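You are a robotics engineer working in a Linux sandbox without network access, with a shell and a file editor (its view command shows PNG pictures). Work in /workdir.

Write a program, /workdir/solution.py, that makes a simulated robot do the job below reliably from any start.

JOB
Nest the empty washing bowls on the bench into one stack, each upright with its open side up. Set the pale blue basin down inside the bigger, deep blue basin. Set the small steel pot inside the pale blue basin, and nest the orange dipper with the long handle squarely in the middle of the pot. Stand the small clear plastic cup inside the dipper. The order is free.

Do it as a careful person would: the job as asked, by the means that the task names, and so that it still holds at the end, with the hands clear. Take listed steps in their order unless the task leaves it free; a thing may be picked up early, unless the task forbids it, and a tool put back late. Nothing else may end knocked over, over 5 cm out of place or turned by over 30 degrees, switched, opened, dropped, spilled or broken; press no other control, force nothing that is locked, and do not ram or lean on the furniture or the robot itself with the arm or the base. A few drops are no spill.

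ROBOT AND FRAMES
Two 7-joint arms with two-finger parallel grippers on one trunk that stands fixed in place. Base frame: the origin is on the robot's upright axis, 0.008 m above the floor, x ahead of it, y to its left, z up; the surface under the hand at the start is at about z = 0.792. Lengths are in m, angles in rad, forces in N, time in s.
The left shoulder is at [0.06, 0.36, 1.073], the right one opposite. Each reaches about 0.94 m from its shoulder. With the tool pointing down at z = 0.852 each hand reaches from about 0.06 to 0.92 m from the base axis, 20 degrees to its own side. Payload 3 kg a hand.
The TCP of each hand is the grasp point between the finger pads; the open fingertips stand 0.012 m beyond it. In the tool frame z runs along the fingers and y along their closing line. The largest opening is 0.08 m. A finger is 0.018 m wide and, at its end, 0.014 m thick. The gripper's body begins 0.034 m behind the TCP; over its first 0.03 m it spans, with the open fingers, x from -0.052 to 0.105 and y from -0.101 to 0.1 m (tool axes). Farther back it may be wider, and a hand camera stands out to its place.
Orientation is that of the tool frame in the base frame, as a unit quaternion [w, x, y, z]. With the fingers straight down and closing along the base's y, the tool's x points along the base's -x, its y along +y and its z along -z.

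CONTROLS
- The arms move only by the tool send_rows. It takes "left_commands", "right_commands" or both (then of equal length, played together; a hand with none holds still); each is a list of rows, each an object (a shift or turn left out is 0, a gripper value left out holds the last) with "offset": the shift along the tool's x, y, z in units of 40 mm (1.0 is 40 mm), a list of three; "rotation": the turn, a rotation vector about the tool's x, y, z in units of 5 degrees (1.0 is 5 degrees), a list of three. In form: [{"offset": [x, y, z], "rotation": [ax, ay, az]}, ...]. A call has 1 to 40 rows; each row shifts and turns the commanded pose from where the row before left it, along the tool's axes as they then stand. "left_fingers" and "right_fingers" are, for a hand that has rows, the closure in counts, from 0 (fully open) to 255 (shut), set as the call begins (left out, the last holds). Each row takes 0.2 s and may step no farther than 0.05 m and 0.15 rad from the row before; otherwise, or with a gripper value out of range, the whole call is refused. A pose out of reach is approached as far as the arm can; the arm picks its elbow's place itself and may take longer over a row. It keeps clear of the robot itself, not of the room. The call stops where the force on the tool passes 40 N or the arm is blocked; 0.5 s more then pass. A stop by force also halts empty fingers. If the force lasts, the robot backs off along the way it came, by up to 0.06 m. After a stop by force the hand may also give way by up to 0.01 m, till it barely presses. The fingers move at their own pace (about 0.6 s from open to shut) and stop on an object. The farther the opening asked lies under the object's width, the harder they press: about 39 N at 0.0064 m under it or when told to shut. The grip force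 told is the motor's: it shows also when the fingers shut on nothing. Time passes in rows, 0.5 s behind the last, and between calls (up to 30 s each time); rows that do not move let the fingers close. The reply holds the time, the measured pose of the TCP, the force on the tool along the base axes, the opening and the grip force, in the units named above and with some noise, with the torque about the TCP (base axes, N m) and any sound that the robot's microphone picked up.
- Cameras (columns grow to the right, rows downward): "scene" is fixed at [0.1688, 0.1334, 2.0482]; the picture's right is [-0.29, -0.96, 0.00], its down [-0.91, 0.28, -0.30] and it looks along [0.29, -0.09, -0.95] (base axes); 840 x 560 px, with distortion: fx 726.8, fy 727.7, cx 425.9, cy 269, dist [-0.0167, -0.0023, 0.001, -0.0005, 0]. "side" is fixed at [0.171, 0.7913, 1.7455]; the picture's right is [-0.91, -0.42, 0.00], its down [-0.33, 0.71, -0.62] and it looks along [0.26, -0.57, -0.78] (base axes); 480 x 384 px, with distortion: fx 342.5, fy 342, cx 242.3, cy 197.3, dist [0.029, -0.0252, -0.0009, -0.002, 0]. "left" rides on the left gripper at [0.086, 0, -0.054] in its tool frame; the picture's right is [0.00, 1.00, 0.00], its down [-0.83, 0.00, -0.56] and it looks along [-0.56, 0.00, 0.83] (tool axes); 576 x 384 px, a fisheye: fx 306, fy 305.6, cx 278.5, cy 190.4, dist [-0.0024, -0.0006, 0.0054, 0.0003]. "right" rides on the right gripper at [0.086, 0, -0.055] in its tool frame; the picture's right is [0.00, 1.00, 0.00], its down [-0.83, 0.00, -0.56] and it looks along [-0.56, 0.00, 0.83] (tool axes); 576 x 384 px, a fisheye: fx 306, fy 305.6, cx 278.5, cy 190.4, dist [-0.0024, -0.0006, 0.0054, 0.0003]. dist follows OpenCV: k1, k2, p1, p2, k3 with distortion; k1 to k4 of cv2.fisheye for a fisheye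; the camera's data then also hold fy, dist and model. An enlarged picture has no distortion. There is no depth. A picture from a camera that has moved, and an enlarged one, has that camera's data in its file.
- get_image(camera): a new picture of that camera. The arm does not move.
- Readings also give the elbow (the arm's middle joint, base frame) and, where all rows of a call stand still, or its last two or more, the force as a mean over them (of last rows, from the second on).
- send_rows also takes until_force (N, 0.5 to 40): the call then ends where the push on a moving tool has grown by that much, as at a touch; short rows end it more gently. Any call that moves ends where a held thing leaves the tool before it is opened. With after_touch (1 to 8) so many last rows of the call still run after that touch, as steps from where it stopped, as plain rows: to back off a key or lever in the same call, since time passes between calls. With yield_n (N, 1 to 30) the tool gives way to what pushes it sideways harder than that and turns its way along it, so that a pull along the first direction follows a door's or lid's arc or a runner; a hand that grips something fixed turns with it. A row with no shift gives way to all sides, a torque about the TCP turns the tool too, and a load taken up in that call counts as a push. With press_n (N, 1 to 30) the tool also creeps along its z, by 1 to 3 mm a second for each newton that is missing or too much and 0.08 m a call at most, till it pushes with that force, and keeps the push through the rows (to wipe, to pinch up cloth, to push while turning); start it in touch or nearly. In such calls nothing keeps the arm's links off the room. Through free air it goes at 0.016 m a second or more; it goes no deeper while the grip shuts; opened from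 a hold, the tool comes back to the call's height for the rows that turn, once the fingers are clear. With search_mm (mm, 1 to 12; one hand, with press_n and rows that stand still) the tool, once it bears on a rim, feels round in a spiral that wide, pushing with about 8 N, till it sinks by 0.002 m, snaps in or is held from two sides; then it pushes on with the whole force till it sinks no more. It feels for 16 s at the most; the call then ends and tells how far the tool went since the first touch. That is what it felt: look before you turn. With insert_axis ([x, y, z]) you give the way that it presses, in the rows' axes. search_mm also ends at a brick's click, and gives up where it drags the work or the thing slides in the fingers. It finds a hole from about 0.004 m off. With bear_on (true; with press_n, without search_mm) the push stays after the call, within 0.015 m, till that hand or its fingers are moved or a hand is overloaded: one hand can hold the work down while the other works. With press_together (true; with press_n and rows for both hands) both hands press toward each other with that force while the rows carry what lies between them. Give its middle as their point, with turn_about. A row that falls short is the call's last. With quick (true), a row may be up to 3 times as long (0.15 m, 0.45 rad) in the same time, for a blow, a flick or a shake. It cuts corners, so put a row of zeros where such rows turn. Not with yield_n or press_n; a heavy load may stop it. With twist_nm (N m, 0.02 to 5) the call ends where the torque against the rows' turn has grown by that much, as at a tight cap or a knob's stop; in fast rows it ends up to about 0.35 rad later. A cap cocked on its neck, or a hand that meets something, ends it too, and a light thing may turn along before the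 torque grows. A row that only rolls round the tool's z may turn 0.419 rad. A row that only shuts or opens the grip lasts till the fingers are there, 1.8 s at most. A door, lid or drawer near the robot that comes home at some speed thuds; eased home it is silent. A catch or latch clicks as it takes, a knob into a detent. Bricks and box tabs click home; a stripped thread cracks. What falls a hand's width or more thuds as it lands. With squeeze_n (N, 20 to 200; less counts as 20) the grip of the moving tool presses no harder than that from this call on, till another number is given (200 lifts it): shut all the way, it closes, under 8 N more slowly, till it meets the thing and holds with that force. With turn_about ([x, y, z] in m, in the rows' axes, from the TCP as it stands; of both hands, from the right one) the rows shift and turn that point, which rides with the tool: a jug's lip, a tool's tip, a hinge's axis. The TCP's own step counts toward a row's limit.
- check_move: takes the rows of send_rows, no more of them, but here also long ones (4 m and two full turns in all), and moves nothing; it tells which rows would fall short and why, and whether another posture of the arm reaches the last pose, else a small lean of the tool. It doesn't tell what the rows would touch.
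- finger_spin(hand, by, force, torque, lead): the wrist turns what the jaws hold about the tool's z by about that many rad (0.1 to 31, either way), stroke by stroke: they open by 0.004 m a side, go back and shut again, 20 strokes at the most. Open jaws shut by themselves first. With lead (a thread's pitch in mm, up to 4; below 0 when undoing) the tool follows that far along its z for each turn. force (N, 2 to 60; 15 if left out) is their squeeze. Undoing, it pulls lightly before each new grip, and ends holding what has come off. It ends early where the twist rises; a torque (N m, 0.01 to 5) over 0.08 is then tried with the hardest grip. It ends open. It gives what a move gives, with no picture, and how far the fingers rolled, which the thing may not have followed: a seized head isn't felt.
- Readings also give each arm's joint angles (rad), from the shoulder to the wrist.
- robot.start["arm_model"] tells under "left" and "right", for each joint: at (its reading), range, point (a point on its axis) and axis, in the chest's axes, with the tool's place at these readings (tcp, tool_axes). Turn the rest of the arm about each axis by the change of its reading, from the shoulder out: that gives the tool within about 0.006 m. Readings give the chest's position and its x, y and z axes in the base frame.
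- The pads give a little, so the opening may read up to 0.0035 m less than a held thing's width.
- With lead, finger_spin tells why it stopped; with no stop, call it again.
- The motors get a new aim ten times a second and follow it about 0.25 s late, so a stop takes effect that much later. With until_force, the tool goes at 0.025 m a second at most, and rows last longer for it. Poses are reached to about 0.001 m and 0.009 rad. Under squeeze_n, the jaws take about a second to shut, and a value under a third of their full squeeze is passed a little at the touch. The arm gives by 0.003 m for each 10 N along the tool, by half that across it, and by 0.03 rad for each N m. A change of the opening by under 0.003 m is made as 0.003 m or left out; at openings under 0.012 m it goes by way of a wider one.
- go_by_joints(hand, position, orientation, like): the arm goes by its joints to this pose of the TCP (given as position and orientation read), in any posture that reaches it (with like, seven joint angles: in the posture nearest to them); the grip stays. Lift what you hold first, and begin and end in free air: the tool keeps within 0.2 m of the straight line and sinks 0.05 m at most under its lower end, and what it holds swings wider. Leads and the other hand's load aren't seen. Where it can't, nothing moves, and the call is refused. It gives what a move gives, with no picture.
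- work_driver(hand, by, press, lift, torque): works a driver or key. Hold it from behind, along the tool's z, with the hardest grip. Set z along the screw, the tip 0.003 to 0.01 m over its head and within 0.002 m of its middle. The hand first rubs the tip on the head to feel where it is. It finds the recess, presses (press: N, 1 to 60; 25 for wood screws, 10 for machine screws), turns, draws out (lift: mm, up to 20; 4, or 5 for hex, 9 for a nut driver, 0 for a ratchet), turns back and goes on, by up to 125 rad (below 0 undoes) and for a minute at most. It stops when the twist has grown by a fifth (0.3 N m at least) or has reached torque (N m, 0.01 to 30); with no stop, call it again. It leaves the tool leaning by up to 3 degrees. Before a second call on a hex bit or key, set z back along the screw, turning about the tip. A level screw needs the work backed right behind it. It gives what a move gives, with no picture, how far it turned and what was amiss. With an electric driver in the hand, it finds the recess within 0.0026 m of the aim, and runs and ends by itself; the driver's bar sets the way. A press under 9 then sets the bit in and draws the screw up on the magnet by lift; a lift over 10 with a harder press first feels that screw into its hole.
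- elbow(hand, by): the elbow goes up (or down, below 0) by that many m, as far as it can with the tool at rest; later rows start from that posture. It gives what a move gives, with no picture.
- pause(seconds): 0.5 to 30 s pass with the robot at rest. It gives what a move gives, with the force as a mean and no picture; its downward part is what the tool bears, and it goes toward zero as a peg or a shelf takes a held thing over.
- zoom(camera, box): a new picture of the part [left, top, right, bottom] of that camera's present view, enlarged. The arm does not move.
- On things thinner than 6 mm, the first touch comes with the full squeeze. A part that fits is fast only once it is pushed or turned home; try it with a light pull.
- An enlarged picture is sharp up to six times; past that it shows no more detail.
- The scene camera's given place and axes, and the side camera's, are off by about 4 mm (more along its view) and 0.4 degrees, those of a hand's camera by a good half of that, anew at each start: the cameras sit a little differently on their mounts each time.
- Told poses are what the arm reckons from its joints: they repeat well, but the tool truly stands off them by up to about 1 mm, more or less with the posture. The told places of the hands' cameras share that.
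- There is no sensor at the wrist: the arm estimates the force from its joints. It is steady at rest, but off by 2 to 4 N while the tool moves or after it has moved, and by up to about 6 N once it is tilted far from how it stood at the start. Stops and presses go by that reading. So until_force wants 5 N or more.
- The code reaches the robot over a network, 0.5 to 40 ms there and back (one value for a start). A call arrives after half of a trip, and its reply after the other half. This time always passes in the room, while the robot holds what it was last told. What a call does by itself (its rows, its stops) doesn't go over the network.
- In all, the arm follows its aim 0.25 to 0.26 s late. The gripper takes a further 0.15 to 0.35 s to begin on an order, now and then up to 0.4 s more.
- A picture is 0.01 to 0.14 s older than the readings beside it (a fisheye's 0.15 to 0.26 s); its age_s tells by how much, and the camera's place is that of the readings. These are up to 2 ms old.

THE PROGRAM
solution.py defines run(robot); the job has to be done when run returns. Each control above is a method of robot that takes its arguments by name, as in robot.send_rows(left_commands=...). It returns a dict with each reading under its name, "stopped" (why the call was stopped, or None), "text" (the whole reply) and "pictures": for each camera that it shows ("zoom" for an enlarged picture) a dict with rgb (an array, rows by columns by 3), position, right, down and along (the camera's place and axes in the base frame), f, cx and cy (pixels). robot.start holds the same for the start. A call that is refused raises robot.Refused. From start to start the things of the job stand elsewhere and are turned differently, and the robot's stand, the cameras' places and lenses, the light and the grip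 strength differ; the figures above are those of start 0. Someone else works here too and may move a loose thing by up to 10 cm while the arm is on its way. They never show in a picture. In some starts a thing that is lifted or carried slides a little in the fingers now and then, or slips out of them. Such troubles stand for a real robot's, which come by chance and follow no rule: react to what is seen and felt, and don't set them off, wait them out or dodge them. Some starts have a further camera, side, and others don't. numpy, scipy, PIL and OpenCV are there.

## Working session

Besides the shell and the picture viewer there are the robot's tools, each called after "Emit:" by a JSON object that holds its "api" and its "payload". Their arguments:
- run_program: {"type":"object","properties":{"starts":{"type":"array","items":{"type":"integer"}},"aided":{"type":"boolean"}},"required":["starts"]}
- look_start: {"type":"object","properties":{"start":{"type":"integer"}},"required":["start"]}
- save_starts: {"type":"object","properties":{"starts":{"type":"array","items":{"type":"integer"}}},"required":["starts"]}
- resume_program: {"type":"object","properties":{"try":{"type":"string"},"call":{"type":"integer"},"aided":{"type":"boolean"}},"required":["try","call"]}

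Start 0 reads:
clock: 0.0
left_position: [0.4726, 0.1096, 1.2827]
left_orientation: [0.0, 0.0, 1.0, 0.0]
left_wrist_force: [0.0, 0.0, 0.0]
left_torque: [0.0, 0.0, 0.0]
left_opening: 0.08
left_grasp_force: 0.0
left_joint angles: [0.384, -0.22, 0.138, 1.768, 0.03, 1.59, 0.52]
left_elbow: [0.0661, 0.345, 1.399]
right_position: [0.5959, -0.3278, 1.2096]
right_orientation: [0.001, 0.0, 1.0, 0.0]
right_wrist_force: [0.0, 0.0, 0.0]
right_torque: [0.0, 0.0, 0.0]
right_opening: 0.08
right_grasp_force: 0.0
right_joint angles: [0.04, -0.082, 0.019, 1.808, 0.002, 1.414, 0.059]
right_elbow: [0.116, -0.3561, 1.395]
chest position: [0.0, 0.0, 1.0729]
chest axes: [[1.0, 0.0, 0.0], [0.0, 1.0, 0.0], [0.0, 0.0, 1.0]]
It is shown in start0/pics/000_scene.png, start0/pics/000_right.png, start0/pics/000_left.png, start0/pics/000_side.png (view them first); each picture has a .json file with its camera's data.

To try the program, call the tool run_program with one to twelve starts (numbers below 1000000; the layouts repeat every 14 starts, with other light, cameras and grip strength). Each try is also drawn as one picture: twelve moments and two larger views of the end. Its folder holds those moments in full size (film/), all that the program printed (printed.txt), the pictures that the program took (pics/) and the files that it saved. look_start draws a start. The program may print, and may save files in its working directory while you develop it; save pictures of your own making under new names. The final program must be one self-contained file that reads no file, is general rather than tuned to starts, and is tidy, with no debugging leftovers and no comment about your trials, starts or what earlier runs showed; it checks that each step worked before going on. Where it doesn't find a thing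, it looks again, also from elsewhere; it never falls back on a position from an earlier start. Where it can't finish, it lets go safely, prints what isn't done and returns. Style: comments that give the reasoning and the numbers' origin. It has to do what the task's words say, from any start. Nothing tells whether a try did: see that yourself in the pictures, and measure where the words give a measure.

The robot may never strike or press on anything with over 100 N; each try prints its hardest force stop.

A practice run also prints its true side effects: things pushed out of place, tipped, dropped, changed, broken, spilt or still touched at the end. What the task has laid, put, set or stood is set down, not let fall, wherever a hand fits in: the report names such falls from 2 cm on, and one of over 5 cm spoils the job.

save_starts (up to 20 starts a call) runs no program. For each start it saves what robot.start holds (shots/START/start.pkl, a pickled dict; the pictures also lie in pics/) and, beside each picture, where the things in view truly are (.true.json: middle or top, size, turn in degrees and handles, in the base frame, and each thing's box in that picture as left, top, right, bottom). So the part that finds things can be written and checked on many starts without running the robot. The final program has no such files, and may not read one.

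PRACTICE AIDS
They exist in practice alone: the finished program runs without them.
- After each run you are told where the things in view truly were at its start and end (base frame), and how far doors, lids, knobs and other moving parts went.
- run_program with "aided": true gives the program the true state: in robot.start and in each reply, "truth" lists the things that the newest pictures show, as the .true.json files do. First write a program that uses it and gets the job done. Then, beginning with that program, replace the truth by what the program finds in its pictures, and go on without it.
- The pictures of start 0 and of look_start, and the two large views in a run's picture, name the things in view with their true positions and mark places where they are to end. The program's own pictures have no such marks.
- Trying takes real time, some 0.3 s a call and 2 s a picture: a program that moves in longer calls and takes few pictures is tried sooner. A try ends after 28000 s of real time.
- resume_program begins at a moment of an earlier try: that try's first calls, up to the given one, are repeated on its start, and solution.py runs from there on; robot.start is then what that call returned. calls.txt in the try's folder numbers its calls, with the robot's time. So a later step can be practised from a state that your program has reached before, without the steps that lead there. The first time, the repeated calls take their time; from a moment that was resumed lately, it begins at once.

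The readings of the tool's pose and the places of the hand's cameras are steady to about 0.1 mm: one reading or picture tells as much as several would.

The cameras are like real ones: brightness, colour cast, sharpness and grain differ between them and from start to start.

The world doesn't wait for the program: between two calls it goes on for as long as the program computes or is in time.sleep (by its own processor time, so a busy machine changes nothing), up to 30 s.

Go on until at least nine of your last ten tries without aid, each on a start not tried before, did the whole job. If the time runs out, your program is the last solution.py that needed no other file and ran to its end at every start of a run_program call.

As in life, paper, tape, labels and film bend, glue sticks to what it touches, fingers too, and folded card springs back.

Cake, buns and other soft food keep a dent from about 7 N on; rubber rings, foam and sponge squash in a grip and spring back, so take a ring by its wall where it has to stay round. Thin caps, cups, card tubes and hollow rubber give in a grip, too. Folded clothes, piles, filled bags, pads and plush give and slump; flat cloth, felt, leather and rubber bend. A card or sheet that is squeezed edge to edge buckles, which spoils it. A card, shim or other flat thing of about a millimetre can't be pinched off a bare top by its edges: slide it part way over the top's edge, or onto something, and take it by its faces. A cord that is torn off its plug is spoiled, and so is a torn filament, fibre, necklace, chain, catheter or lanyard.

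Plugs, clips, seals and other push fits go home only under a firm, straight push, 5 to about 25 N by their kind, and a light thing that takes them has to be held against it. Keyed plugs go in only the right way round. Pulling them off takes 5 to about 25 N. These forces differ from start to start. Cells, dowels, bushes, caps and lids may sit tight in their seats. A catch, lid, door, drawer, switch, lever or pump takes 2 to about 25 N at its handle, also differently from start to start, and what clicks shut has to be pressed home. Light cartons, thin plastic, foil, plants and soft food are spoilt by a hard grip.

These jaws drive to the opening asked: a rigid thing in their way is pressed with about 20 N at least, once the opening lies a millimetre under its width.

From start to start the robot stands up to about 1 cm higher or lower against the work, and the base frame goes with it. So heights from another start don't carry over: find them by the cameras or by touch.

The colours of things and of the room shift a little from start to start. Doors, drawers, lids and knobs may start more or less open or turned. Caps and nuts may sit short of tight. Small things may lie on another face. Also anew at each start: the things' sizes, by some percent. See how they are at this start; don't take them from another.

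```bash
cd /workdir; ls -laR . | head -60; cat start0/pics/*.json; nproc; python -V
```

```text
.:
total 16
drwxr-xr-x  4 agent agent 4096 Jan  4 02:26 .
drwxr-xr-x 22 root  root  4096 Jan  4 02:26 ..
drwxr-xr-x  2 agent agent 4096 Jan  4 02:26 pics
drwxr-xr-x  3 agent agent 4096 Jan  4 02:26 start0

./pics:
total 8
drwxr-xr-x 2 agent agent 4096 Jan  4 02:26 .
drwxr-xr-x 4 agent agent 4096 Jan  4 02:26 ..

./start0:
total 12
drwxr-xr-x 3 agent agent 4096 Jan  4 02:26 .
drwxr-xr-x 4 agent agent 4096 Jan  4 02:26 ..
drwxr-xr-x 2 agent agent 4096 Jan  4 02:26 pics

./start0/pics:
total 1464
drwxr-xr-x 2 agent agent   4096 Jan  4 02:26 .
drwxr-xr-x 3 agent agent   4096 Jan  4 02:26 ..
-rw-r--r-- 1 agent agent    271 Jan  1  1970 000_left.json
-rw-r--r-- 1 agent agent 295103 Jan  1  1970 000_left.png
-rw-r--r-- 1 agent agent    273 Jan  1  1970 000_right.json
-rw-r--r-- 1 agent agent 298207 Jan  1  1970 000_right.png
-rw-r--r-- 1 agent agent    276 Jan  1  1970 000_scene.json
-rw-r--r-- 1 agent agent 606229 Jan  1  1970 000_scene.png
-rw-r--r-- 1 agent agent    274 Jan  1  1970 000_side.json
-rw-r--r-- 1 agent agent 262160 Jan  1  1970 000_side.png
{"position": [0.3866, 0.1108, 1.3377], "right": [0.0005, 1.0, 0.001], "down": [0.8263, -0.0009, 0.5633], "along": [0.5633, 0.0006, -0.8263], "f": 306.0, "cx": 278.5, "cy": 190.4, "fy": 305.6, "dist": [-0.0024, -0.0006, 0.0054, 0.0003], "model": "fisheye", "age_s": 0.196}{"position": [0.5099, -0.3275, 1.2643], "right": [0.0005, 1.0, 0.0006], "down": [0.8259, -0.0007, 0.5637], "along": [0.5637, 0.0001, -0.8259], "f": 306.0, "cx": 278.5, "cy": 190.4, "fy": 305.6, "dist": [-0.0024, -0.0006, 0.0054, 0.0003], "model": "fisheye", "age_s": 0.248}{"position": [0.1688, 0.1334, 2.0482], "right": [-0.2947, -0.9556, 0.0], "down": [-0.9105, 0.2808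, -0.3035], "along": [0.29, -0.0894, -0.9528], "f": 726.8, "cx": 425.9, "cy": 269.0, "fy": 727.7, "dist": [-0.0167, -0.0023, 0.001, -0.0005, 0], "model": "radial", "age_s": 0.114}{"position": [0.171, 0.7913, 1.7455], "right": [-0.9093, -0.4162, 0.0], "down": [-0.3255, 0.7111, -0.6232], "along": [0.2594, -0.5667, -0.782], "f": 342.5, "cx": 242.3, "cy": 197.3, "fy": 342.0, "dist": [0.029, -0.0252, -0.0009, -0.002, 0], "model": "radial", "age_s": 0.12}2
Python 3.13.15
```

View /workdir/start0/pics/000_scene.png

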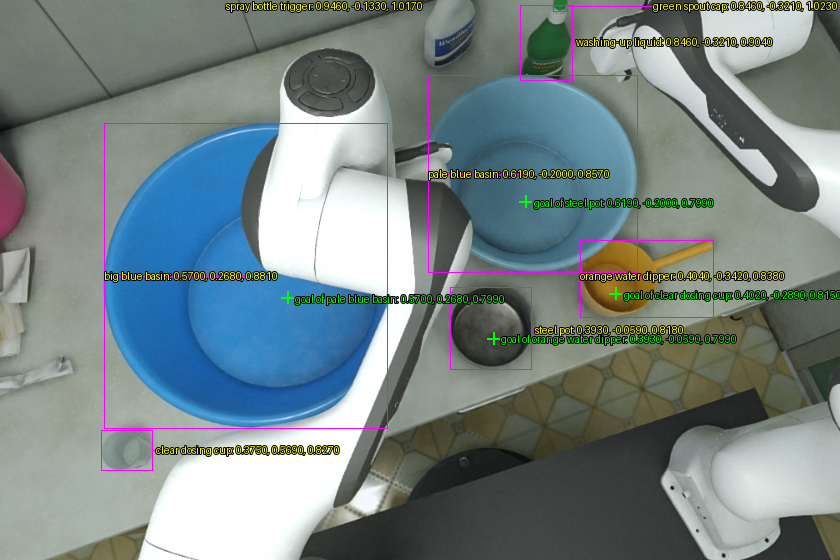

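View /workdir/start0/pics/000_right.png

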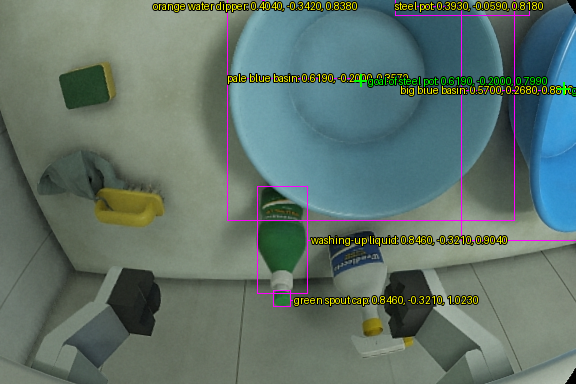

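View /workdir/start0/pics/000_left.png

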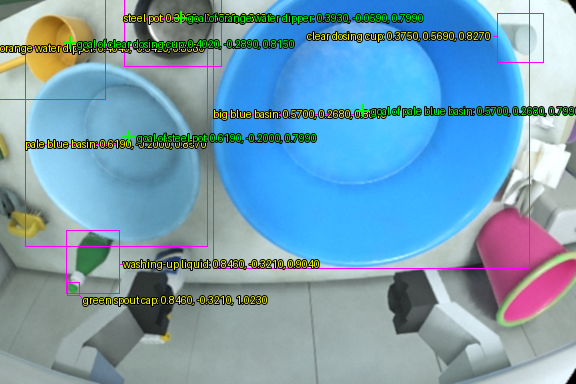

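View /workdir/start0/pics/000_side.png

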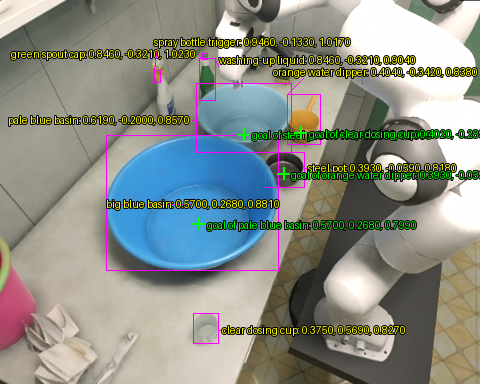

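Emit:
{"api": "save_starts", "payload": {"starts": [0,1,2,3,4,5,6,7,8,9,10,11,12,13,14,15,16,17,18,19]}}

```text
shots/0: start.pkl, pics/000_scene.true.json, pics/000_right.true.json, pics/000_left.true.json, pics/000_side.true.json
shots/1: start.pkl, pics/000_scene.true.json, pics/000_right.true.json, pics/000_left.true.json, pics/000_side.true.json
shots/2: start.pkl, pics/000_scene.true.json, pics/000_right.true.json, pics/000_left.true.json, pics/000_side.true.json
shots/3: start.pkl, pics/000_scene.true.json, pics/000_right.true.json, pics/000_left.true.json, pics/000_side.true.json
shots/4: start.pkl, pics/000_scene.true.json, pics/000_right.true.json, pics/000_left.true.json, pics/000_side.true.json
shots/5: start.pkl, pics/000_scene.true.json, pics/000_right.true.json, pics/000_left.true.json, pics/000_side.true.json
shots/6: start.pkl, pics/000_scene.true.json, pics/000_right.true.json, pics/000_left.true.json, pics/000_side.true.json
shots/7: start.pkl, pics/000_scene.true.json, pics/000_right.true.json, pics/000_left.true.json, pics/000_side.true.json
shots/8: start.pkl, pics/000_scene.true.json, pics/000_right.true.json, pics/000_left.true.json, pics/000_side.true.json
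shots/9: start.pkl, pics/000_scene.true.json, pics/000_right.true.json, pics/000_left.true.json, pics/000_side.true.json
shots/10: start.pkl, pics/000_scene.true.json, pics/000_right.true.json, pics/000_left.true.json, pics/000_side.true.json
shots/11: start.pkl, pics/000_scene.true.json, pics/000_right.true.json, pics/000_left.true.json, pics/000_side.true.json
shots/12: start.pkl, pics/000_scene.true.json, pics/000_right.true.json, pics/000_left.true.json, pics/000_side.true.json
shots/13: start.pkl, pics/000_scene.true.json, pics/000_right.true.json, pics/000_left.true.json, pics/000_side.true.json
shots/14: start.pkl, pics/000_scene.true.json, pics/000_right.true.json, pics/000_left.true.json, pics/000_side.true.json
shots/15: start.pkl, pics/000_scene.true.json, pics/000_right.true.json, pics/000_left.true.json, pics/000_side.true.json
shots/16: start.pkl, pics/000_scene.true.json, pics/000_right.true.json, pics/000_left.true.json, pics/000_side.true.json
shots/17: start.pkl, pics/000_scene.true.json, pics/000_right.true.json, pics/000_left.true.json, pics/000_side.true.json
shots/18: start.pkl, pics/000_scene.true.json, pics/000_right.true.json, pics/000_left.true.json, pics/000_side.true.json
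shots/19: start.pkl, pics/000_scene.true.json, pics/000_right.true.json, pics/000_left.true.json, pics/000_side.true.json
```

```bash
cd /workdir; ls shots/0 shots/0/pics; cat shots/0/pics/000_scene.true.json; echo; python -c "
import pickle
d=pickle.load(open('shots/0/start.pkl','rb'))
for k,v in d.items():
    if k=='pictures':
        for c,p in v.items(): print(c,{a:(b if a!='rgb' else b.shape) for a,b in p.items()})
    else: print(k,repr(v))
"
```

```text
shots/0:
pics
start.pkl

shots/0/pics:
000_left.json
000_left.png
000_left.true.json
000_right.json
000_right.png
000_right.true.json
000_scene.json
000_scene.png
000_scene.true.json
000_side.json
000_side.png
000_side.true.json
{"time_s": 0.0, "things": [{"name": "pale blue basin", "centre": [0.619, -0.2, 0.857], "size": [0.371, 0.371, 0.131], "yaw": -88.0, "tilt": 0, "foot_top_z": [0.792, 0.923], "box": [428, 75, 637, 272]}, {"name": "big blue basin", "centre": [0.57, 0.268, 0.881], "size": [0.505, 0.505, 0.178], "yaw": -88.0, "tilt": 0, "foot_top_z": [0.792, 0.97], "box": [104, 123, 387, 428]}, {"name": "steel pot", "centre": [0.393, -0.059, 0.818], "size": [0.138, 0.135, 0.052], "yaw": -88.0, "tilt": 0, "foot_top_z": [0.792, 0.844], "box": [450, 287, 531, 369]}, {"name": "orange water dipper", "centre": [0.404, -0.342, 0.838], "size": [0.235, 0.125, 0.092], "yaw": -88.0, "tilt": 0, "foot_top_z": [0.792, 0.884], "box": [580, 240, 713, 317]}, {"name": "clear dosing cup", "centre": [0.375, 0.569, 0.827], "size": [0.062, 0.06, 0.07], "yaw": 25.0, "tilt": 0, "foot_top_z": [0.792, 0.862], "box": [101, 430, 152, 470]}, {"name": "green spout cap", "centre": [0.846, -0.321, 1.023], "size": [0.021, 0.021, 0.012], "yaw": -98.0, "tilt": 0, "foot_top_z": [1.017, 1.029], "box": [553, -4, 567, 11]}, {"name": "washing-up liquid",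 "centre": [0.846, -0.321, 0.904], "size": [0.078, 0.05, 0.225], "yaw": -98.0, "tilt": 0, "foot_top_z": [0.792, 1.017], "box": [520, 5, 572, 80]}, {"name": "spray bottle trigger", "centre": [0.946, -0.133, 1.017], "handles": [[0.943, -0.127, 1.012]], "moves": "turns", "axis": [-0.93, -0.38, 0.0], "pivot": [0.947, -0.137, 1.04], "now": -0.0, "shut_open": [0.0, 20.0], "box": [429, -20, 440, -2]}]}
stopped None
text 'clock: 0.0\nleft_position: [0.4726, 0.1096, 1.2827]\nleft_orientation: [0.0, 0.0, 1.0, 0.0]\nleft_wrist_force: [0.0, 0.0, 0.0]\nleft_torque: [0.0, 0.0, 0.0]\nleft_opening: 0.08\nleft_grasp_force: 0.0\nleft_joint angles: [0.384, -0.22, 0.138, 1.768, 0.03, 1.59, 0.52]\nleft_elbow: [0.0661, 0.345, 1.399]\nright_position: [0.5959, -0.3278, 1.2096]\nright_orientation: [0.001, 0.0, 1.0, 0.0]\nright_wrist_force: [0.0, 0.0, 0.0]\nright_torque: [0.0, 0.0, 0.0]\nright_opening: 0.08\nright_grasp_force: 0.0\nright_joint angles: [0.04, -0.082, 0.019, 1.808, 0.002, 1.414, 0.059]\nright_elbow: [0.116, -0.3561, 1.395]\nchest position: [0.0, 0.0, 1.0729]\nchest axes: [[1.0, 0.0, 0.0], [0.0, 1.0, 0.0], [0.0, 0.0, 1.0]]'
clock 0.0
left_position [0.4726, 0.1096, 1.2827]
left_orientation [0.0, 0.0, 1.0, 0.0]
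left_wrist_force [0.0, 0.0, 0.0]
left_torque [0.0, 0.0, 0.0]
left_opening 0.08
left_grasp_force 0.0
left_joint angles [0.384, -0.22, 0.138, 1.768, 0.03, 1.59, 0.52]
left_elbow [0.0661, 0.345, 1.399]
right_position [0.5959, -0.3278, 1.2096]
right_orientation [0.001, 0.0, 1.0, 0.0]
right_wrist_force [0.0, 0.0, 0.0]
right_torque [0.0, 0.0, 0.0]
right_opening 0.08
right_grasp_force 0.0
right_joint angles [0.04, -0.082, 0.019, 1.808, 0.002, 1.414, 0.059]
right_elbow [0.116, -0.3561, 1.395]
chest position [0.0, 0.0, 1.0729]
chest axes [[1.0, 0.0, 0.0], [0.0, 1.0, 0.0], [0.0, 0.0, 1.0]]
scene {'position': array([0.1688, 0.1334, 2.0482]), 'right': array([-0.2947, -0.9556,  0.    ]), 'down': array([-0.9105,  0.2808, -0.3035]), 'along': array([ 0.29  , -0.0894, -0.9528]), 'f': 726.8, 'cx': 425.9, 'cy': 269.0, 'fy': 727.7, 'dist': array([-0.0167, -0.0023,  0.001 , -0.0005,  0.    ]), 'model': 'radial', 'age_s': 0.114, 'rgb': (560, 840, 3)}
right {'position': array([ 0.5099, -0.3275,  1.2643]), 'right': array([5.e-04, 1.e+00, 6.e-04]), 'down': array([ 8.259e-01, -7.000e-04,  5.637e-01]), 'along': array([ 5.637e-01,  1.000e-04, -8.259e-01]), 'f': 306.0, 'cx': 278.5, 'cy': 190.4, 'fy': 305.6, 'dist': array([-0.0024, -0.0006,  0.0054,  0.0003]), 'model': 'fisheye', 'age_s': 0.248, 'rgb': (384, 576, 3)}
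left {'position': array([0.3866, 0.1108, 1.3377]), 'right': array([5.e-04, 1.e+00, 1.e-03]), 'down': array([ 0.8263, -0.0009,  0.5633]), 'along': array([ 5.633e-01,  6.000e-04, -8.263e-01]), 'f': 306.0, 'cx': 278.5, 'cy': 190.4, 'fy': 305.6, 'dist': array([-0.0024, -0.0006,  0.0054,  0.0003]), 'model': 'fisheye', 'age_s': 0.196, 'rgb': (384, 576, 3)}
side {'position': array([0.171 , 0.7913, 1.7455]), 'right': array([-0.9093, -0.4162,  0.    ]), 'down': array([-0.3255,  0.7111, -0.6232]), 'along': array([ 0.2594, -0.5667, -0.782 ]), 'f': 342.5, 'cx': 242.3, 'cy': 197.3, 'fy': 342.0, 'dist': array([ 0.029 , -0.0252, -0.0009, -0.002 ,  0.    ]), 'model': 'radial', 'age_s': 0.12, 'rgb': (384, 480, 3)}
arm_model {'left': {'at': [0.38467, -0.22026, 0.13823, 1.76854, 0.02967, 1.59087, 0.52028], 'range': [[-2.86234, 2.86234], [-1.72788, 1.72788], [-2.86234, 2.86234], [0.10472, 3.03687], [-2.86234, 2.86234], [-0.57596, 3.12414], [-3.64774, 2.07694]], 'point': [[0.06, 0.36, 0.0], [0.06, 0.36, 0.0], [-0.004, 0.3859, 0.3084], [0.0656, 0.3455, 0.3262], [0.3961, 0.1533, 0.4165], [0.3961, 0.1533, 0.4165], [0.4725, 0.1096, 0.3096]], 'axis': [[0.0, 0.0, -1.0], [0.3752, 0.927, 0.0], [0.2026, -0.082, -0.9758], [0.4962, 0.8677, 0.0301], [-0.8676, 0.4969, -0.0205], [0.497, 0.8678, 0.0005], [-0.0006, -0.0002, 1.0]], 'slides': [False, False, False, False, False, False, False], 'tcp': [0.4726, 0.1096, 0.2096], 'tool_axes': [[-1.0, -0.0002, -0.0006], [-0.0002, 1.0, 0.0002], [0.0006, 0.0002, -1.0]]}, 'right': {'at': [0.04049, -0.08168, 0.0185, 1.80834, 0.00157, 1.41389, 0.05882], 'range': [[-2.86234, 2.86234], [-1.72788, 1.72788], [-2.86234, 2.86234], [0.10472, 3.03687], [-2.86234, 2.86234], [-0.57596, 3.12414], [-3.64774, 2.07694]], 'point': [[0.06, -0.36, 0.0], [0.06, -0.36, 0.0], [0.0342, -0.361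, 0.3149], [0.1163, -0.3562, 0.3217], [0.5078, -0.333, 0.3436], [0.5078, -0.333, 0.3436], [0.5958, -0.3278, 0.2367]], 'axis': [[0.0, 0.0, 1.0], [-0.0406, 0.9992, 0.0], [-0.0815, -0.0033, 0.9967], [-0.059, 0.9983, -0.0015], [0.9862, 0.058, -0.1552], [-0.0587, 0.9983, 0.0001], [0.0011, 0.0002, -1.0]], 'slides': [False, False, False, False, False, False, False], 'tcp': [0.5959, -0.3278, 0.1367], 'tool_axes': [[-1.0, 0.0, -0.0011], [0.0, 1.0, 0.0002], [0.0011, 0.0002, -1.0]]}}
```

```bash
cd /workdir; python -c "
import pickle,numpy as np,cv2
for g in range(4):
    ims=[]
    for s in range(g*4,g*4+4):
        d=pickle.load(open(f'shots/{s}/start.pkl','rb'))
        im=d['pictures']['scene']['rgb'][...,::-1].copy()
        cv2.putText(im,str(s),(10,30),0,1,(0,0,255),2)
        ims.append(im)
    cv2.imwrite(f'pics/m{g}.png',np.vstack([np.hstack(ims[:2]),np.hstack(ims[2:])]))
"
```

```text
(no output)
```

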